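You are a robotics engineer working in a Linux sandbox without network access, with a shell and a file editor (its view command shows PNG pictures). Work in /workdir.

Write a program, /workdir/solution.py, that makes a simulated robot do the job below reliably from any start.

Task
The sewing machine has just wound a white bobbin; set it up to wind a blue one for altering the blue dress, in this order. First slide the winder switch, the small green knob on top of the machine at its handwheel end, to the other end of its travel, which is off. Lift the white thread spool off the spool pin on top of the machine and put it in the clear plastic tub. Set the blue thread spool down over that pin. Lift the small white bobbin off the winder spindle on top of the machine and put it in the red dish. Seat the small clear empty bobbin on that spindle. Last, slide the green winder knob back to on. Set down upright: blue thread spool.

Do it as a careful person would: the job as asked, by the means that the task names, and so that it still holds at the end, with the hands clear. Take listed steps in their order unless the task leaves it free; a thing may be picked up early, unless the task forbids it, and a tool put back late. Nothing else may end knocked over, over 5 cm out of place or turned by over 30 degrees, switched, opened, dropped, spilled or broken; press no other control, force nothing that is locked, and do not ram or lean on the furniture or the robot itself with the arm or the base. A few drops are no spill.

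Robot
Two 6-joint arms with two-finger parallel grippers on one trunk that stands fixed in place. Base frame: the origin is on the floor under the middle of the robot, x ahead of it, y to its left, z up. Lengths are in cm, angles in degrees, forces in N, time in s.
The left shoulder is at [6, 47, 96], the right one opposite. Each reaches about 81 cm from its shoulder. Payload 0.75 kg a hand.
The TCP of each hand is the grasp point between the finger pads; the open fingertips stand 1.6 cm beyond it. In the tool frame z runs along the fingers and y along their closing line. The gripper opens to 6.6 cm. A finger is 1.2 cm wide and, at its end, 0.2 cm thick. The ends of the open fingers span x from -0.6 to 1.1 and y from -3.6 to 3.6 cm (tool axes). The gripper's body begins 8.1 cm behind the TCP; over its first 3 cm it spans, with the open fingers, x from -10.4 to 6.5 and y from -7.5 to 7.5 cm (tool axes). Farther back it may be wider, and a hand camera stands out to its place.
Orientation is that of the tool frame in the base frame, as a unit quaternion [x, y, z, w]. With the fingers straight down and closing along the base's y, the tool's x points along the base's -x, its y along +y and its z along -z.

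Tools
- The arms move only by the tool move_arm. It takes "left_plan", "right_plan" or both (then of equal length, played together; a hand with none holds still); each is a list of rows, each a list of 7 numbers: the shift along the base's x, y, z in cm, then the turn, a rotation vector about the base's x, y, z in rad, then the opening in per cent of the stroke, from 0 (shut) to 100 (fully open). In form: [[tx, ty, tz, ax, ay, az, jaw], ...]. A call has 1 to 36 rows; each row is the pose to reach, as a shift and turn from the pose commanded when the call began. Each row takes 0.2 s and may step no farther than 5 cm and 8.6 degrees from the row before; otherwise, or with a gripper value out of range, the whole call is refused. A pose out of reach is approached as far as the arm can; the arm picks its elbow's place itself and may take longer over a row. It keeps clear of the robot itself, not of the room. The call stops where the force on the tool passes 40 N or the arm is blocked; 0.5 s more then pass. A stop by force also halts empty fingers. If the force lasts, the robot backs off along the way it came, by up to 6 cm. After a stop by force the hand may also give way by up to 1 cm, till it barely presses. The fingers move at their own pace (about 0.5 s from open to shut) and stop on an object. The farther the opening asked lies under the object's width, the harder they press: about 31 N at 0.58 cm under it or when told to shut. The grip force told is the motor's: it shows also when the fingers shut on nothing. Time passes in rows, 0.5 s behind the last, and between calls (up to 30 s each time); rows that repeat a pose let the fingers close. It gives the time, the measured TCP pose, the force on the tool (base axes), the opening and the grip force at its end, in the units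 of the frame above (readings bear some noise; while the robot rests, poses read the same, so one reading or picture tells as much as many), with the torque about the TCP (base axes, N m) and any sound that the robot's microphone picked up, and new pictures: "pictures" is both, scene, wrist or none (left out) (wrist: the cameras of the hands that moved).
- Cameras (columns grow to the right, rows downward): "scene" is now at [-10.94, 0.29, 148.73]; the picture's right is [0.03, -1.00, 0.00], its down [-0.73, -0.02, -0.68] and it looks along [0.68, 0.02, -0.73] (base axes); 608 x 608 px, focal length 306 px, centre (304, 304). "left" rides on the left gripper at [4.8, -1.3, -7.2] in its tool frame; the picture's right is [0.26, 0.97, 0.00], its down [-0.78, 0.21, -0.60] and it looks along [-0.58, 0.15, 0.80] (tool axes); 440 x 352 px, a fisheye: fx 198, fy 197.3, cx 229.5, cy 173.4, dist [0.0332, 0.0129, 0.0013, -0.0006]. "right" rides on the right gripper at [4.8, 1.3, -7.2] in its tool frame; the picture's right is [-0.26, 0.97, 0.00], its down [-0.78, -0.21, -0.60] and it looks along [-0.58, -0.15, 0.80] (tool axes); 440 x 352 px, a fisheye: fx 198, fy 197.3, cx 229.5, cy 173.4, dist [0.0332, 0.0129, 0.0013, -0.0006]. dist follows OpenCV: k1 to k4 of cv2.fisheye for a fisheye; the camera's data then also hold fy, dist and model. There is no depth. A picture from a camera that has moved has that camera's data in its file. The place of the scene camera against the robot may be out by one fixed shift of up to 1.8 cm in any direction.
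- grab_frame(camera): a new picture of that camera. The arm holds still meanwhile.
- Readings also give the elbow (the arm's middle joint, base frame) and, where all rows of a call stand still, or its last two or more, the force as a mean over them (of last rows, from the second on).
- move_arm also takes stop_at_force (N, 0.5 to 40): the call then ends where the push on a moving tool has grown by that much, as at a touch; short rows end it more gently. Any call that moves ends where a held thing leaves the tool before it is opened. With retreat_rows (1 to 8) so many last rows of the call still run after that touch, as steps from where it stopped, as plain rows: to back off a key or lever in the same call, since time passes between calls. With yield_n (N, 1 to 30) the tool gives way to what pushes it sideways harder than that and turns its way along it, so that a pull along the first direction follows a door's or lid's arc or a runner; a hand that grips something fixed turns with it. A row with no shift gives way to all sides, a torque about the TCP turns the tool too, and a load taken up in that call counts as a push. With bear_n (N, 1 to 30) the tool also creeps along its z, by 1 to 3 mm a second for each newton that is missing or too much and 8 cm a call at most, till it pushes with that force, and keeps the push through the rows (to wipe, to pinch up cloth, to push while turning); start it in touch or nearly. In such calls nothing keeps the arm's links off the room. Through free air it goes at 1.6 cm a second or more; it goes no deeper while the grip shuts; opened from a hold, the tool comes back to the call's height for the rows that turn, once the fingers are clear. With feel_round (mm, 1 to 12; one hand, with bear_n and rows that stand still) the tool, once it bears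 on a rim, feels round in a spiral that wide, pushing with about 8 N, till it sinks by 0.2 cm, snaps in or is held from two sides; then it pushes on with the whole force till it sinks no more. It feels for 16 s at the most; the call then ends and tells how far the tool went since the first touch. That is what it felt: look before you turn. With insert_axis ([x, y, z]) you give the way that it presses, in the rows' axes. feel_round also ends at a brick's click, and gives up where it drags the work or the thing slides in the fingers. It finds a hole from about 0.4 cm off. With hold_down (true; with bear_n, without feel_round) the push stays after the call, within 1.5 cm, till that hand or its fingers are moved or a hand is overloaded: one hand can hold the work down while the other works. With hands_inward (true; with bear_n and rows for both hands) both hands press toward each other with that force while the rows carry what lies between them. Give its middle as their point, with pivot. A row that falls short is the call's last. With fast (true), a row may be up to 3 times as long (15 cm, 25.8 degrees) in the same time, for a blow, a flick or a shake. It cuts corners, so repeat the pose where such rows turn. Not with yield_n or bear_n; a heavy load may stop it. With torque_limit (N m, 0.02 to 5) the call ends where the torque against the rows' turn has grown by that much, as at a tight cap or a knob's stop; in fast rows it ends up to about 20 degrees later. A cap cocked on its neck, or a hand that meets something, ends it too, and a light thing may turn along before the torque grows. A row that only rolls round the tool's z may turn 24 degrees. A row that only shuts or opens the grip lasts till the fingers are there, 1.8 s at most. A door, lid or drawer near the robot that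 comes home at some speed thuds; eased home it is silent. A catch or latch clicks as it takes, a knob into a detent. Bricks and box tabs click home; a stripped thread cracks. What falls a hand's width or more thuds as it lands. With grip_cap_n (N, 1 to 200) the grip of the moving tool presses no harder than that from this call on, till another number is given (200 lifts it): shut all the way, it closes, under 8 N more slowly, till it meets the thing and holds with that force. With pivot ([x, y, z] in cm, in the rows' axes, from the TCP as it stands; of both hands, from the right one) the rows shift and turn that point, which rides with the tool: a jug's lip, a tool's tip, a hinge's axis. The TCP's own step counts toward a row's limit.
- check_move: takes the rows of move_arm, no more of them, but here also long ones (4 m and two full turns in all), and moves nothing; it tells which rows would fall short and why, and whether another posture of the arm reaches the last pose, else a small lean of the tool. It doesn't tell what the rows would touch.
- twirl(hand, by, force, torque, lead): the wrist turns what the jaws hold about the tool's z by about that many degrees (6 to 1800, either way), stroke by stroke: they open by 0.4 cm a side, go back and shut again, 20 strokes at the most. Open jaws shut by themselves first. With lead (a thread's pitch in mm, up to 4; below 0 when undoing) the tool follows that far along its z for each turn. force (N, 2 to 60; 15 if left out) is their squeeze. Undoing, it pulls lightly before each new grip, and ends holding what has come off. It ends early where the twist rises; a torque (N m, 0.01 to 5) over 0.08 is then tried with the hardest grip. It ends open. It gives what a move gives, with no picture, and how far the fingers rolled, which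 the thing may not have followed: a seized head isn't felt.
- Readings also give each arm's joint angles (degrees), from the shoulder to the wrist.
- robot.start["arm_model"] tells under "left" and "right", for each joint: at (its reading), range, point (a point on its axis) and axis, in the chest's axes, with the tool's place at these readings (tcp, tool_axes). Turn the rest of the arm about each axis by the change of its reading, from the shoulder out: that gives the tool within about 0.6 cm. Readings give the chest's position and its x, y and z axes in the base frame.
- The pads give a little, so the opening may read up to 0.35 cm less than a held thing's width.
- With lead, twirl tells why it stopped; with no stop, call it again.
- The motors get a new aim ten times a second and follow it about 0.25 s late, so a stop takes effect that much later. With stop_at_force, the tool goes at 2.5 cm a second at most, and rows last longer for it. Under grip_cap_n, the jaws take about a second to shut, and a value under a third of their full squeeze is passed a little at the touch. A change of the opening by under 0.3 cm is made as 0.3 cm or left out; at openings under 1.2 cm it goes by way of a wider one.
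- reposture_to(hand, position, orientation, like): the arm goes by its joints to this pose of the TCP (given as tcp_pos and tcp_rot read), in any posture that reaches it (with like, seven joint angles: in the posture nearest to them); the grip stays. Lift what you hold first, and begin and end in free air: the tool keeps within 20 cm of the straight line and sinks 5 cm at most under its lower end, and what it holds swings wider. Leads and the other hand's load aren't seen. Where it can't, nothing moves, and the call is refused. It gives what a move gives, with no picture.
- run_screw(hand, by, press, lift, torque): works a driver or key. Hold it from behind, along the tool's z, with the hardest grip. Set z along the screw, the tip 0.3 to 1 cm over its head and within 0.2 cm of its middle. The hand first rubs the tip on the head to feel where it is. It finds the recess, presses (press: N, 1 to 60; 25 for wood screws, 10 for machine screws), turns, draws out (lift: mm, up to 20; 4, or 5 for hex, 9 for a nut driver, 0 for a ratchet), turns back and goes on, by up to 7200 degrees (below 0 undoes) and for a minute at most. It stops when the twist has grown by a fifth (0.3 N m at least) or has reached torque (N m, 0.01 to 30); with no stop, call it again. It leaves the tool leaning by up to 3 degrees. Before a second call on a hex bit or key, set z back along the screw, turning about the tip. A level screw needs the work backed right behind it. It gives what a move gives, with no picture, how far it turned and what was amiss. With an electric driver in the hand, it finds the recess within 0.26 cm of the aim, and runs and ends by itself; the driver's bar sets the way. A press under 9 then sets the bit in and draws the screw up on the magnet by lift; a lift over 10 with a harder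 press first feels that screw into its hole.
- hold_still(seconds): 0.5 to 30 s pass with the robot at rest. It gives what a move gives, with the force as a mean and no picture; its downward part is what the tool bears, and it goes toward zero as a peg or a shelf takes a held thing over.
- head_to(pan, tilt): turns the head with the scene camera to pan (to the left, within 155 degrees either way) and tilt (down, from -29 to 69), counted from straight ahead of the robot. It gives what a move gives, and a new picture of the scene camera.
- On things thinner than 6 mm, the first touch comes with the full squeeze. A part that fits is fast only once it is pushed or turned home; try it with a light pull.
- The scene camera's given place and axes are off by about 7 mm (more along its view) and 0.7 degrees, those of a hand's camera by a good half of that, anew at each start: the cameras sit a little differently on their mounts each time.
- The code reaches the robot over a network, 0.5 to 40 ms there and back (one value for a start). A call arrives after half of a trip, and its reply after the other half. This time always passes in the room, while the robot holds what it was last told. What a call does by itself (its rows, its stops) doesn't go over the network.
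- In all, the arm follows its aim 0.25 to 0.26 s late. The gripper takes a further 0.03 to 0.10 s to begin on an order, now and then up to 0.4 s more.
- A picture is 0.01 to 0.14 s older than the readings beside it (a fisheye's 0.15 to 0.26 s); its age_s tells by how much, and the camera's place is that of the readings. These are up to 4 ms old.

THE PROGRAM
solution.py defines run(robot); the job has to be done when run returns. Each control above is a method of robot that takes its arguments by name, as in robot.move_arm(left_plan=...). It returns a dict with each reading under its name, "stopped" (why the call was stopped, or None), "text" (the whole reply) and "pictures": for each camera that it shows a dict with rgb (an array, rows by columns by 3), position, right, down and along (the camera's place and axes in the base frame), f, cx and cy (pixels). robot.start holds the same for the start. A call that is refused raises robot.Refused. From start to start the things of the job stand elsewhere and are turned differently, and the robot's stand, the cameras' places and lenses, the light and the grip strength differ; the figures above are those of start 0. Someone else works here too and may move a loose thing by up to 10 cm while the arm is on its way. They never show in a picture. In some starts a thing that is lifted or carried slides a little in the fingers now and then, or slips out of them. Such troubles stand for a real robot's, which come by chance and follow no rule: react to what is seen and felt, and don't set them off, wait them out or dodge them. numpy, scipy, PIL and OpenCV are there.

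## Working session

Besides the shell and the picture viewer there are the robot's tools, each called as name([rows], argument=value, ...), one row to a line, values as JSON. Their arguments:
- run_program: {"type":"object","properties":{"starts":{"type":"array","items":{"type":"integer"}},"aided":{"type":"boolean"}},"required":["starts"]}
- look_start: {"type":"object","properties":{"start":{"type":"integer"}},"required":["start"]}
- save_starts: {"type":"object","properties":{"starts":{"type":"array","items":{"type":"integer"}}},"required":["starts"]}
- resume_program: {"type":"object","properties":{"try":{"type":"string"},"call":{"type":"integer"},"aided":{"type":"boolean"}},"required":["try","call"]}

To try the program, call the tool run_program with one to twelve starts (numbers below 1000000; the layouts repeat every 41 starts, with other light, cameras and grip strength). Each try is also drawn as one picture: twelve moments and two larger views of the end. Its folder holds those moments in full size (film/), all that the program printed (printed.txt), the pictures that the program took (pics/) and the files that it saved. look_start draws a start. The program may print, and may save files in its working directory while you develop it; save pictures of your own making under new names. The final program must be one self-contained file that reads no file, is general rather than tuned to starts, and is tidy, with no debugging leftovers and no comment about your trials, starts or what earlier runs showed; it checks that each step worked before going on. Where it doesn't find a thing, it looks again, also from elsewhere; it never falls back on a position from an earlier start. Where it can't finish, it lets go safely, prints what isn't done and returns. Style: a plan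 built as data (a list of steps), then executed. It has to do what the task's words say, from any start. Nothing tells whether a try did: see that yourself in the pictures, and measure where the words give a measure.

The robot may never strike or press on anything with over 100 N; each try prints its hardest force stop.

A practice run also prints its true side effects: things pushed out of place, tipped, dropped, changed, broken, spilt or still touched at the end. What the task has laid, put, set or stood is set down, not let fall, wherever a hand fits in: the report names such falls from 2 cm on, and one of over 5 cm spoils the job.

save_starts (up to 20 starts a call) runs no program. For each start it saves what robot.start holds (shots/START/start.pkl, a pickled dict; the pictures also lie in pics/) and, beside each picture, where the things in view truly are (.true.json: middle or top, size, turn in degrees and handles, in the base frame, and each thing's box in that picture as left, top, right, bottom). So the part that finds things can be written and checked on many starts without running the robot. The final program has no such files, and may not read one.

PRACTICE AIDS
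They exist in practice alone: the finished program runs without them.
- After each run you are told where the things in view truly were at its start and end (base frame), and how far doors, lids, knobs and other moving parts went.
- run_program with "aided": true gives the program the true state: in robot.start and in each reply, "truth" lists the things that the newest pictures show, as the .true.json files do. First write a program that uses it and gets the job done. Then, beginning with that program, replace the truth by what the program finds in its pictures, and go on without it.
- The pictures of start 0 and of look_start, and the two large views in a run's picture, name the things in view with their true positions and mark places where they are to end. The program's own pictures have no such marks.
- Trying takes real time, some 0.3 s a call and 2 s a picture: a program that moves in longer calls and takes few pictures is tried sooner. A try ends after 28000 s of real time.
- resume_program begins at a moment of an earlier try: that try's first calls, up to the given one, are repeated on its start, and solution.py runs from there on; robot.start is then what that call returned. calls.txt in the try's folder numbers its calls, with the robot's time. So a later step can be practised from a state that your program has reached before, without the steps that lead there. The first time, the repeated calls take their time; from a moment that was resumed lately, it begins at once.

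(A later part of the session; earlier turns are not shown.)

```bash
    return Berth([carried(vessel.pose, (0, 0, vessel.floor))], (0, 10, 20), 6, 1)


def spare_berth(giver, taker):
    """Free places where one arm can leave a thing for itself or the other to take anew."""
    room = giver.room
    if giver is taker and giver.side == 'right':
        places = np.array(list(product((-11, -7, -3, 1), (-15, -19, -23, -27, -31, -35), [0.0])))
        free = room.boxes().gaps(places + 2 * UP)[:, 1:].min(1)
        return Berth(places[np.argsort(-free)[:4]], (0, 10, 20), 3, 0)
    middle = np.mean([arm.base(arm.state)[1, 3] for arm in room.arms.values()])
    return Berth([np.array([-0.8, np.clip(middle + shift, 13.5, 22), TOP.level]) for shift in (0, -2, 2)],
                 (0, 14), 2, 0)


def grasp(kind, frame, tilt):
    """The tool pose that holds a thing whose foot is at `frame`, with the fingers tilted toward that frame's x."""
    turn = pointing(0, tilt)
    return frame @ pose(UP * kind.grip - turn @ kind.pad, turn)


def holding(kind, held, place, heading, lean=0):
    """The tool pose at which a thing, held at pose `held`, stands at a place and leans by so many degrees."""
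    lifted = place + UP * kind.radius * abs(np.sin(lean * DEG))
    return pose(lifted, about_z(heading * DEG) @ about_y(lean * DEG)) @ inv(held)


def best_way(arm, berth, thing, held):
    """The merit and the (place, heading, lean) of the best way to stand a thing, held so, in a berth."""
    options = []
    for (index, place), heading, lean in product(enumerate(berth.places), HEADINGS, berth.leans):
        tool = holding(thing.kind, held, place, heading, lean)
        options.append((0.03 * index + lean / (60 if berth.rise > 2 else 25) + abs(twist(arm, tool)) / 400,
                        [raised(tool, berth.hover), tool, backed(raised(tool, berth.rise), 3)], (place, heading, lean)))
    return rank(arm, options, thing.kind.opening, arm.room.boxes([thing], [berth.peg.seat] if berth.peg else []))


def lift_for(thing):
    return thing.peg.tip - thing.peg.seat[2] + 1.2 if thing.peg else 1.5


def best_grasp(arm, thing, berth):
    """The merit and the (frame, tilt) of the grasp that best suits both where the thing is and its berth."""
    kind, options = thing.kind, []
    if thing.upright:
        frames = [pose(thing.pose[:3, 3], about_z(heading * DEG)) for heading in HEADINGS]
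    else:
        ends = thing.pose, thing.pose @ pose(UP * kind.height, np.diag([1, -1, -1]))
        frames = [end @ pose(turn=about_z(roll * DEG)) for end in ends for roll in (0, -12, 12)]
    for tilt in kind.tilts:
        if tilt > kind.steepest and berth.peg:
            break
        merit = best_way(arm, berth, thing, inv(grasp(kind, np.eye(4), tilt)))[0]
        for frame in frames if merit > -np.inf else ():
            tool = grasp(kind, frame, tilt)
            options.append((1 - merit + tilt / 100 + abs(twist(arm, tool)) / 400 + abs(tool[2, 1]),
                            [backed(tool, 5), tool, raised(tool, lift_for(thing))], (frame, tilt)))
    return rank(arm, options, kind.opening, arm.room.boxes([thing], [thing.peg.seat] if thing.peg else []))


def take(arm, thing, frame, tilt):
    """Picks a thing up, looking at it anew on the way in."""
    kind, peg = thing.kind, thing.peg
    use(arm)
    arm.opening = kind.opening
    arm.travel(arm.joints_for(backed(grasp(kind, frame, tilt), 5)))
    thing.pose = frame
    for distance, shift in ((2, 0.7), (0, 0.3), (0, 0.1)):
        arm.look()
        seen = sight(arm, thing, 0.05 if peg else shift, 0.03 if thing.on_machine else 0.15)
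        if not seen and not peg:
            thing.lose()
        if thing.pose is None or norm(thing.pose[:2, 3] - frame[:2, 3]) > 1.5:
            raise Trouble(f'the {thing.name} is no longer where it was')
        arm.settle(backed(grasp(kind, thing.pose, tilt), distance), 0.12 + 0.1 * distance,
                   kind.height / 10 + 0.2 * distance)
    arm.grip(2 * kind.radius + 0.5, rows=2)
    arm.grip(0, rows=5)
    if abs(arm.width - 2 * kind.radius) > 0.6:
        arm.grip(kind.opening)
        thing.lose()
        raise Trouble(f'the fingers did not close on the {thing.name}')
    lift = lift_for(thing)
    thing.pose, thing.peg, arm.load = inv(arm.tool) @ thing.pose, None, thing
    thing.pose[1, 3] -= carried(thing.pose, UP * kind.grip)[1]
    arm.slide(raised(arm.tool, lift), pace=0.6, free=not peg)
    arm.look()


def foot(arm):
    return (arm.tool @ arm.load.pose)[:3, 3]


def lower(arm, target, depth):
    """Lowers the tool to a pose and `depth` beyond; gives how far above that it was held up."""
    arm.slide(raised(target, -depth), pace=0.35, free=False)
    return arm.tool[2, 3] - target[2, 3] + depth


def let_go(arm, rise=0.0, peg=None):
    """Takes the pressure off, opens the fingers, draws back and checks that the thing stands there."""
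    thing, place = arm.load, foot(arm)
    arm.follow([arm.joints], free=False)
    arm.load = None
    thing.pose, thing.peg = pose(peg.seat if peg else np.r_[place[:2], arm.room.surface_under(place).level]), peg
    arm.grip(2 * thing.kind.radius + 0.4, rows=3)
    arm.grip(thing.kind.opening, rows=2)
    if rise:
        arm.slide(raised(arm.tool, rise))
    arm.slide(backed(arm.tool, 3))
    arm.look()
    if not sight(arm, thing, 0.1 if peg else 0.4, 0.2):
        thing.lose()
        raise Trouble(f'the {thing.name} is not seen where it was put')
    if peg and thing.pose[2, 3] > peg.seat[2] + 0.4:
        raise Trouble(f'the {thing.name} is not down on its seat')


def way_into(arm, berth):
    way = best_way(arm, berth, arm.load, arm.load.pose)[1]
    if way is None:
        raise Trouble(f'the {arm.side} hand has no room to set the {arm.load.name} down')
    return way


def check_vessel(arm, vessel):
    """Finds a vessel again in the arm's last picture; gives how far off its known place it is."""
    before = vessel.pose[:3, 3]
    if not sight(arm, vessel, 0.7, 0.25):
        vessel.lose()
    if vessel.pose is None or norm(vessel.pose[:2, 3] - before[:2]) > 2:
        raise Trouble(f'the {vessel.name} is no longer where it was')
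    return vessel.pose[:3, 3] - before


def stand_in(arm, berth, vessel=None):
    """Stands the held thing in a berth, which may be in a vessel."""
    thing = arm.load
    use(arm)
    place, heading, lean = way_into(arm, berth)
    arm.travel(arm.joints_for(raised(holding(thing.kind, thing.pose, place, heading, lean), berth.hover)))
    arm.look()
    if vessel:
        place = place + check_vessel(arm, vessel)
    target = holding(thing.kind, thing.pose, place, heading, lean)
    if arm.ease([target], arm.width, arm.room.boxes()) < -0.2:
        raise Trouble(f'the {thing.name} has shifted in the fingers')
    arm.settle(raised(target, 0.8), 0.2, 0.3)
    if not any(lower(arm, target, depth) > 0.25 for depth in (0.3, 0.6, 0.9, 1.2, 1.5)):
        if vessel:
            vessel.lose()
        raise Trouble(f'the {thing.name} finds nothing to stand on')
    arm.look()
    let_go(arm, berth.rise)


# Offsets (forward, left) at which a hole is tried on its peg, one after another.
PECKS = [(0, 0), (0, 0), (0.08, 0), (-0.08, 0), (0, 0), (0.16, 0), (0.04, 0.07), (0.04, -0.07), (-0.16, 0),
         (0.24, 0), (0.12, 0.07), (0.12, -0.07), (-0.08, 0.07), (-0.08, -0.07), (0.32, 0), (-0.24, 0)]


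def thread_onto(arm, peg):
    """Lowers the held thing over a peg down to its seat, and lets go."""
    thing, berth, length = arm.load, peg_berth(peg), peg.tip - peg.seat[2]
    _, heading, _ = way_into(arm, berth)

    def over(place, height):
        return raised(holding(thing.kind, thing.pose, place, heading), height)

    arm.travel(arm.joints_for(over(peg.seat, berth.hover)))
    for forward, left in PECKS:
        aim = peg.seat + about_z(heading * DEG) @ (forward, left, 0)
        for height in (0.6, 0.35, 0.35):
            arm.look()
            if arm.ease([over(aim, 0)], arm.width, arm.room.boxes(spots=[peg.seat])) < -0.2:
                raise Trouble(f'the {thing.name} has shifted in the fingers')
            miss = foot(arm) - aim - UP * length
            if norm(miss[:2]) < 0.06 and 0.1 < miss[2] < 0.6:
                break
            arm.settle(over(aim, length + height), 0.05, 0.2)
        seated = over(aim, 0)
        held_up = lower(arm, raised(seated, length), 0.8)
        arm.look()
        if held_up < 0.55 and foot(arm)[2] < peg.tip - 0.3:
            break
        arm.slide(raised(arm.tool, peg.tip + 0.4 - foot(arm)[2]))
    else:
        stand_in(arm, spare_berth(arm, arm))
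        raise Trouble(f'the {thing.name} does not go onto its peg')
    for depth in (0.4, 1.0, 1.6):
        if 0.25 < lower(arm, seated, depth) < depth + 0.12:
            break
    let_go(arm, peg=peg)


def sits_well(arm, berth):
    """Whether the thing is held so that it can go into the berth."""
    thing = arm.load
    tilt = np.arccos(-thing.pose[2, 2]) / DEG
    return (not berth.peg or tilt < thing.kind.steepest + 6) and best_way(arm, berth, thing, thing.pose)[1] is not None


def fetch(arm, thing, berth):
    """Gets a thing into this arm's hand, fit for its berth; if need be by way of a spare place or the other arm."""
    room = arm.room
    for detour in (0.8, 3, 3):
        holder = room.holder(thing)
        if holder is arm and sits_well(arm, berth):
            return
        if holder:
            stand_in(holder, spare_berth(holder, arm))
        plans = [(*best_grasp(arm, thing, berth), arm)]
        for helper in room.arms.values() if plans[0][0] < 0.3 - detour else ():
            merit, way = best_grasp(helper, thing, spare_berth(helper, arm))
            plans.append((merit - detour, way, helper))
        _, way, taker = max(plans, key=lambda plan: plan[0])
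        if way is None:
            raise Trouble(f'no hand has room at the {thing.name}')
        take(taker, thing, *way)
    raise Trouble(f'the {thing.name} does not sit well in the fingers')


def draw_back(arm):
    """After a mishap, takes a hand a little way out of where it is."""
    if norm(arm.joints - arm.home) > 0.1:
        tool = arm.tool
        ways = [raised(tool, 6), raised(tool, 3), backed(tool, 4)] if arm.load else [backed(tool, 4), raised(tool, 3)]
        with suppress(Trouble):
            arm.slide(choose(arm, [(index, [way], way) for index, way in enumerate(ways)], arm.width))


E
cat > src/h_steps.py <<'E'
# ---------------------------------------------------------------- the steps

def read_switch(arm):
    """Where along its slot the winder knob stands."""
    arm.look()
    ground, middle = arm.ground(arm.state), (SWITCH['on'] + SWITCH['off']) / 2
    fit = arm.view.fit(KNOB, ground @ pose(middle), doubt(0, (0.7, 0.03, 0.03)))
    if fit.share < 0.5:
        raise Trouble('the winder knob is not to be seen')
    return (inv(ground) @ fit.pose)[:3, 3]


def set_switch(room, to):
    """Sets the fingers around the knob and pushes it with one of them to an end of its slot."""
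    arm, end, kind = room.arms['right'], SWITCH[to], KNOB_KIND
    middle = (SWITCH['on'] + SWITCH['off']) / 2
    way = (end - middle) / norm(end - middle)

    def at(place, heading, tilt):
        return grasp(kind, pose(place, about_z(heading * DEG)), tilt)

    use(arm)
    options = [(abs(heading - 90) / 40 + tilt / 150,
                [*(at(place, heading, tilt) for place in SWITCH.values()), backed(at(middle, heading, tilt), 4)],
                (heading, tilt)) for heading, tilt in product(range(60, 101, 10), kind.tilts)]
    hand = choose(arm, options, kind.opening, list(SWITCH.values()))
    arm.opening, room.switch = kind.opening, None
    arm.travel(arm.joints_for(backed(at(middle, *hand), 4)))
    knob = read_switch(arm)
    for push, tolerance in ((0.7, 0.05), (1.3, 0.1), (2.0, 0.15)):
        if (end - knob) @ way > 0.03:
            arm.settle(backed(at(knob, *hand), 1.5), 0.2, 0.5)
            arm.settle(at(knob, *hand), 0.15, 0.2)
            arm.grip(2 * kind.radius + 0.5, rows=2)
            arm.slide(at(end + way * (0.25 + push), *hand), pace=0.3, free=False)
            arm.slide(at(end, *hand), pace=0.3, free=False)
            arm.grip(kind.opening, rows=2)
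            arm.slide(backed(arm.tool, 3))
            knob = read_switch(arm)
        if (end - knob) @ way < tolerance:
            room.switch = to
            return
    raise Trouble(f'the winder knob does not stay at {to}')


def put_in(room, name, vessel):
    thing, vessel = room.things[name], room.things[vessel]
    for wanted in (vessel, thing):
        if wanted.pose is None:
            search(room, wanted)
    if room.holder(thing) or not vessel.holds(thing.pose[:3, 3]):
        arm = arms_by_distance(room, vessel.pose[:3, 3])[0]
        fetch(arm, thing, vessel_berth(vessel))
        stand_in(arm, vessel_berth(vessel), vessel)
        check_vessel(arm, vessel)
        if not vessel.holds(thing.pose[:3, 3]):
            raise Trouble(f'the {name} is not in the {vessel.name}')


def put_on(room, name, peg):
    arm, thing = room.arms['right'], room.things[name]
    if thing.pose is None:
        search(room, thing)
    if thing.peg is not peg or thing.pose[2, 3] > peg.seat[2] + 0.4:
        fetch(arm, thing, peg_berth(peg))
        thread_onto(arm, peg)


def clear_hands(room):
    """Sets down what a hand still holds and takes both arms back."""
    for arm in room.arms.values():
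        if arm.load:
            stand_in(arm, spare_berth(arm, arm))
    for arm in room.arms.values():
        rest(arm)


PLAN = [
    ('find the sewing machine', find_machine, {}),
    ('slide the winder switch to off', set_switch, {'to': 'off'}),
    ('put the white spool in the tub', put_in, {'name': 'white spool', 'vessel': 'tub'}),
    ('set the blue spool on the pin', put_on, {'name': 'blue spool', 'peg': PIN}),
    ('put the white bobbin in the dish', put_in, {'name': 'white bobbin', 'vessel': 'dish'}),
    ('seat the clear bobbin on the spindle', put_on, {'name': 'clear bobbin', 'peg': SPINDLE}),
    ('slide the winder switch to on', set_switch, {'to': 'on'}),
    ('take the hands clear', clear_hands, {}),
]
TRIES = 8


def attempt(room, step, arguments):
    """Runs a step till it works; gives what stood in the way if it never does."""
    for _ in range(TRIES):
        try:
            return step(room, **arguments)
        except Lost as trouble:
            return trouble
        except (Trouble, room.robot.Refused) as trouble:
            reason = trouble
        for arm in room.arms.values():
            draw_back(arm)
    return reason


def run(robot):
    room = Room(robot)
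    for index, (what, step, arguments) in enumerate(PLAN):
        trouble = attempt(room, step, arguments)
        if trouble:
            print(f'not done: {what} ({trouble})')
            attempt(room, clear_hands, {})
            for later, _, _ in PLAN[index + 1:-1]:
                print(f'not done: {later}')
            return
    print('done: the machine is set up to wind the blue bobbin')
E
python - <<'E'
from ed import *
sub('src/a_geometry.py',("from functools","from contextlib import suppress\nfrom copy import copy\nfrom functools"),
('''    """A step did not work out; it may be tried again."""
''','''    """A step did not work out; it may be tried again."""


class Dropped(Trouble):
    """A held thing has left the fingers."""


class Lost(Trouble):
    """A thing was sought from all sides in vain."""
'''))
sub('src/d_arm.py',('''class Dropped(Trouble):
    """A held thing has left the fingers."""


''',''),("        self.last_look = self.joints\n\n    # -- where","        self.last_look, self.awake = self.joints, False\n\n    # -- where"),
("""        if self.mount is None:
            self.find_mount""","""        if not self.awake:
            self.find_mount"""))
sub('src/c_vision.py',("step, blur, rest=np.eye(4), backdrop='dark'):","step, blur, backdrop, stance=np.eye(4)):"),("@ rest\n","@ stance\n"),
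("return sorted(found, key=lambda entry: -entry[0])","return [frame for _, frame in sorted(found, key=lambda entry: -entry[0])]"),
("for low, high in area)):\n            if not","for low, high in area)):\n            if np.ptp(area, axis=1).min() <= 0 or not"))
sub('wrap.py',("_wrap(_G,'spot_things',lambda r,a,*x,**k:_say('  spotted',{t.name:t.pose[:3,3] for t in a.room.things.values() if t.pose is not None}))",
"_wrap(_G,'spot',lambda r,room,v,g,t,around,reach,fallen:_say('  spot',t.name,around,fallen,None if t.pose is None else (t.pose[:3,3],t.pose[:3,2],bool(t.peg))))\n_wrap(_G,'best_grasp',lambda r,a,t,b:_say('  best_grasp',a.side,t.name,round(r[0],2),r[1] and (round(np.degrees(np.arctan2(r[1][0][1,0],r[1][0][0,0]))),r[1][1])))\n_wrap(_G,'way_into',lambda r,*a:_say('  way',r))\n_wrap(Arm,'route',lambda r,*a:len(r)>1 and _say('  route',len(r)))"),
("('wake','take','stand_in','thread_onto','let_go','survey','set_down','read_switch')","('take','stand_in','thread_onto','let_go','search','read_switch','look_at')"),
("        except Trouble as e: _say('  XX',n,e); raise\n","        except Trouble as e: _say('  xx',n,e); raise\n"),
("_run=run\n","""def _step(f):
    def g(*a,**k):
        try: return f(*a,**k)
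        except Exception as e: _say('  XX',f'c{_CALLS[0]}',e); raise
    return g
PLAN[:]=[(w,_step(f),k) for w,f,k in PLAN]
_run=run
"""))
E
sed -i 's/^import glob,sys,types/import glob,sys,types,os; os.environ["OMP_NUM_THREADS"]=os.environ["OPENBLAS_NUM_THREADS"]="1"/' lib.py
python - <<'E'
from ed import *
between('mock.py',"    notes=[]","O=dict(G)",'''    notes=[]
    def find_machine(room):
        rob.room=room; room.stand=np.r_[M[:3,3],rotvec(M)[2]]; room.arms={h:Arm(room,h) for h in SHOULDERS}
    def look(a): a.mount=np.eye(4); return True
    def search(room,t):
        if t.name!='tub': look_at(room.arms['right'],RIGHT_OF_MACHINE,20)
        for n in (['tub'] if t.name=='tub' else ('blue spool','dish','clear bobbin')): room.things[n].pose=place[n].copy()
    st=[0]
    def read_switch(a):
        st[0]+=1; return SWITCH[['on','off','off','on'][(st[0]-1)%4]]
    def take(a,t,fr,tilt): rob.want=t; notes.append(f'{a.side[0]}T({np.degrees(np.arctan2(fr[1,0],fr[0,0])):.0f},{tilt})'); return O['take'](a,t,fr,tilt)
    def way_into(a,b):
        m,w=best_way(a,b,a.load,a.load.pose); notes.append(f'{a.side[0]}P({w and w[1]},{w and w[2]}){m:.1f}'); return O['way_into'](a,b)
    def bg(a,t,b):
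        r=O["best_grasp"](a,t,b); notes.append(f"{a.side[0]}m{r[0]:.1f}"); return r
    def lower(a,t,d):
        peck=d==.8; a.slide(raised(t,-d if peck else 0),pace=.35,free=False); return 0 if peck else d
    def fp(a,b,c):
        r=O['find_path'](a,b,c)
        if r is None or len(r)>1: notes.append(f'<{r and len(r)}>')
        return r
    def db(a): notes.append('!!')
    Arm.look=look; Lag.learn=lambda *a:None
    G.update(search=search,read_switch=read_switch,sight=lambda *a,**k:True,take=take,way_into=way_into,best_grasp=bg,lower=lower,find_path=fp,draw_back=db,print=lambda s:notes.append(s[:90]) if s[0]=='n' else 0)
    PLAN[0]=(PLAN[0][0],find_machine,{})
    t0=time.time(); run(rob); print(s,M[:2,3],'t%.0f n%d cpu%.0f'%(rob.t,rob.n,time.time()-t0),' '.join(notes),flush=True)
''')
E
./mk.sh; (timeout 500 python mock.py 7 25 12 & timeout 500 python mock.py 15 24 29; wait)
```

```text
1565 solution.py
15 [ 40.  -67.5] t204 n82 cpu24 rm-0.2 rT(20,40) <3> rP(80,0)0.2 <3> <3> rm0.3 rT(90,45) <2> rP(20,0)1.0 <4> rm0.6 rT(50,20) <2> rP(30,0)0.8 <3> rm0.4 rT(100,20) <2> rP(50,0)0.8 <3> <2>
7 [ 51.  -14.5] t281 n113 cpu64 lm-1.2 lm-0.4 rm0.5 rT(40,50) <2> rP(50,0)1.0 <2> lm0.0 lT(-50,45) <3> lP(-40,20)0.5 <3> rm0.3 rT(90,50) <2> rP(40,0)1.0 <3> rm0.5 rT(50,25) <2> rP(-20,0)0.8 <4> rm-inf lm-inf rm-0.4 rT(100,45) <3> rP(-40,0)0.9 <None> <4> rm0.6 rT(40,25) <2> rP(50,0)0.8 <2>
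24 [ 51.  -14.5] t234 n98 cpu43 lm-1.1 lm-0.4 rm0.5 rT(40,50) <2> rP(50,0)1.0 <2> lm0.0 lT(-50,50) <3> lP(-40,14)0.5 <3> rm0.4 rT(40,50) <2> rP(40,0)1.0 <3> rm0.4 rT(60,40) <2> rP(80,0)0.7 <4> rm0.6 rT(40,25) <2> rP(50,0)0.8 <2>
25 [ 32.9 -81.7] t198 n80 cpu30 rm-0.4 rT(0,30) <3> rP(30,0)-0.1 <2> <3> rm0.5 rT(40,30) <3> rP(0,0)1.0 <None> <4> rm0.5 rT(50,20) <2> rP(10,0)0.8 <4> rm0.1 rT(90,35) <2> rP(50,0)0.7 <None> <4>
29 [ 51.  -14.5] t249 n101 cpu49 lm-1.2 lm-0.4 rm0.5 rT(40,50) <2> rP(50,0)1.0 <2> lm0.1 lT(-50,50) <3> lP(-70,14)0.6 <3> rm0.4 rT(0,50) <5> rP(40,0)1.0 <4> rm0.5 rT(50,25) <2> rP(-30,0)0.7 <4> rm0.3 rT(90,35) <2> rP(50,0)0.8 <None> <4>
12 [ 41.  -14.5] t210 n86 cpu46 lm-0.4 lT(-60,55) lP(50,20)0.1 <2> rm0.5 rT(80,35) <3> rP(50,0)1.0 <5> rm0.6 rT(50,20) rP(-50,0)0.7 <3> rm0.5 rT(110,20) <3> rP(50,0)0.8 <3>
```

```bash
cd /workdir; ls; ls dev dev/src; wc -l dev/src/* solution.py; cat dev/mk.sh; cat dev/wrap.py
```

```text
dev
pics
runs
shots
solution.py
start0
dev:
F.npy
G1.pkl
ba.py
cal.py
data.py
e1.py
e2.py
e3.py
ed.py
eng.py
fba.py
geo.py
kin.py
kit.py
lagan.py
lib.py
mk.sh
mock.py
model0.py
mont.py
pk.sh
runs.py
rv.py
sl.py
src
src_v1
wrap.py

dev/src:
a_geometry.py
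b_models.py
c_vision.py
d_arm.py
e_room.py
f_finding.py
g_handling.py
h_steps.py
   102 dev/src/a_geometry.py
   131 dev/src/b_models.py
   207 dev/src/c_vision.py
   344 dev/src/d_arm.py
   135 dev/src/e_room.py
   199 dev/src/f_finding.py
   246 dev/src/g_handling.py
   115 dev/src/h_steps.py
  1565 solution.py
  3044 total
#!/bin/bash
cd /workdir; cat dev/src/*.py > solution.py; [ "$1" = final ] || cat dev/wrap.py >> solution.py; python -c "import ast;ast.parse(open('/workdir/solution.py').read())"; wc -l solution.py


# ======== practice harness ========
import pickle, time, traceback, sys, os
np.set_printoptions(suppress=True, linewidth=200, precision=2)
_LOG=[]; _TXT=[]; _FITS=[]; _NP=[0]; _CALLS=[0]
def _say(*a): _TXT.append(' '.join(str(x) for x in a))
_SNAP=[]; _ROOM=[]
def _snap():
    if not _ROOM: return None
    r=_ROOM[0]
    A={h:dict({k:v for k,v in a.__dict__.items() if k not in('room','view','lag','load')},lag=(a.lag.state.copy(),a.lag.cov.copy()),load=a.load and a.load.name) for h,a in r.arms.items()}
    T={n:dict({k:v for k,v in t.__dict__.items() if k not in('parts','kind','hull','peg')},peg=t.peg and ('PIN' if t.peg is PIN else 'SPINDLE')) for n,t in r.things.items()}
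    return pickle.dumps((A,T,{k:v for k,v in r.__dict__.items() if k not in('robot','arms','things')}))
def _restore(room,run,call):
    A,T,R=pickle.loads(pickle.load(open(f'/workdir/runs/{run}/snap.pkl','rb'))[call]); room.__dict__.update(R)
    for n,t in T.items(): room.things[n].__dict__.update(t,peg=t['peg'] and globals()[t['peg']])
    for h,d in A.items():
        a=room.arms[h]=Arm(room,h); lag=a.lag; lag.state,lag.cov=d['lag']; a.__dict__.update(d,lag=lag,load=d['load'] and room.things[d['load']])
class _Rob:
    def __init__(s,r): s.r=r; s.start=r.start; s.Refused=r.Refused; _LOG.append(('start',{},r.start))
    def __getattr__(s,n):
        def f(**k):
            _SNAP.append(_snap())
            r=getattr(s.r,n)(**k); _LOG.append((n,k,dict(r))); _CALLS[0]+=1
            if r.get('stopped'): _say('  !! stopped',r['stopped'],'|',r['text'][:300])
            for l in r['text'].split('\n'):
                if 'sound' in l.lower() or 'heard' in l.lower(): _say('  ~~',l[:200])
            return r
        return f
def _wrap(o,n,after):
    f=getattr(o,n) if not isinstance(o,dict) else o[n]
    def g(*a,**k):
        r=f(*a,**k); after(r,*a,**k); return r
    if isinstance(o,dict): o[n]=g
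    else: setattr(o,n,g)
def _pname(parts): return {len(MACHINE):'machine',len(MACHINE)+1:'machine',6:'fingers'}.get(len(parts),'/'.join(str(p.colour) for p in parts))
def _fit(r,v,parts,guess,cov,backdrop='any',others=()):
    idx=next((i for i in range(len(_LOG)-1,-1,-1) if any(p is v.lens for p in _LOG[i][2].get('pictures',{}).values())),-1)
    d=inv(guess)@r.pose
    mv=norm(carried(d,(0,4,29))-(0,4,29)) if len(parts)>10 else d[:3,3]
    _say(f'    fit#{len(_FITS)} call{idx} {_pname(parts)} share {r.share:.2f} n {r.count} moved',np.round(mv,2),rotvec(d)/DEG)
    pk=lambda P:[(p.colour,p.points.astype(np.float32)) for p in P] if len(P)<9 else ('M',len(P),P[-1].colour,P[-1].points.astype(np.float32))
    _FITS.append(dict(call=idx,cam=[k for k,p in _LOG[idx][2]['pictures'].items() if p is v.lens][0],parts=pk(parts),guess=guess,cov=cov,backdrop=backdrop,others=[(pk(p),f) for p,f in others],clear=np.packbits(v.clear),res=tuple(r)))
_wrap(View,'fit',_fit)
_wrap(Room,'__init__',lambda r,room,*a:_ROOM.append(room))
def _fol(r,a,track,free=True):
    T=a.tool; W=a.tool_at(track[-1],a.state); rep=_LOG[-1][2]
    _say(f'  {a.side[0]} call{_CALLS[0]} t{rep["t"]:.0f} n{len(track)}{"" if free else " C"} at',T[:3,3],'err',T[:3,3]-W[:3,3],'dq',(a.joints-track[-1])/DEG,'w',a.width,'F',rep[a.side+'_contact_force'])
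_wrap(Arm,'follow',_fol)
def _look(r,a):
    s=''
    if a.load: s=f'load {a.load.name} grip {carried(a.load.pose,UP*a.load.kind.grip)} tilt {np.degrees(np.arccos(-a.load.pose[2,2])):.1f} foot {foot(a)} axis {(a.tool@a.load.pose)[:2,2]/DEG}'
    _say(f'  look {r} tool',a.tool[:3,3],'off',a.state[:6]/DEG,'left',a.state[16:19]/DEG,a.state[19:],s)
_wrap(Arm,'look',_look)
_wrap(Arm,'grip',lambda r,a,o,**k:_say(f'  grip call{_CALLS[0]}',round(o,2),'->',a.width,_LOG[-1][2][a.side+'_grasp_force']))
_G=globals()
_wrap(_G,'choose',lambda r,a,*x,**k:_say('  choose',r if not isinstance(r,np.ndarray) else r[:3,3]))
_wrap(_G,'sight',lambda r,a,t,*x,**k:_say('  sight',t.name,r,None if t.pose is None else t.pose[:3,3]))
_wrap(_G,'spot',lambda r,room,v,g,t,around,reach,fallen:_say('  spot',t.name,around,fallen,None if t.pose is None else (t.pose[:3,3],t.pose[:3,2],bool(t.peg))))
_wrap(_G,'best_grasp',lambda r,a,t,b:_say('  best_grasp',a.side,t.name,round(r[0],2),r[1] and (round(np.degrees(np.arctan2(r[1][0][1,0],r[1][0][0,0]))),r[1][1])))
_wrap(_G,'way_into',lambda r,*a:_say('  way',r))
_wrap(Arm,'route',lambda r,*a:len(r)>1 and _say('  route',len(r)))
def _enter(n):
    f=_G[n]
    def g(*a,**k):
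        _say('==',n,f'call{_CALLS[0]}',[getattr(x,'name',getattr(x,'side','')) for x in a])
        try: return f(*a,**k)
        except Trouble as e: _say('  xx',n,e); raise
    _G[n]=g
for _n in ('take','stand_in','thread_onto','let_go','search','read_switch','look_at'):
    if _n in _G: _enter(_n)
def _step(f):
    def g(*a,**k):
        try: return f(*a,**k)
        except Exception as e: _say('  XX',f'c{_CALLS[0]}',e); raise
    return g
PLAN[:]=[(w,_step(f),k) for w,f,k in PLAN]
_run=run
def run(robot):
    t0=time.process_time()
    try: _run(_Rob(robot))
    except Exception: traceback.print_exc(file=sys.stdout); _say(traceback.format_exc())
    finally:
        print('calls',_CALLS[0],'cpu %.0f'%(time.process_time()-t0),'troubles',[l[5:] for l in _TXT if l.startswith('  XX')][:8])
        open('log.txt','w').write('\n'.join(_TXT)); pickle.dump((_LOG,_FITS),open('log.pkl','wb')); pickle.dump(_SNAP,open('snap.pkl','wb'))
```

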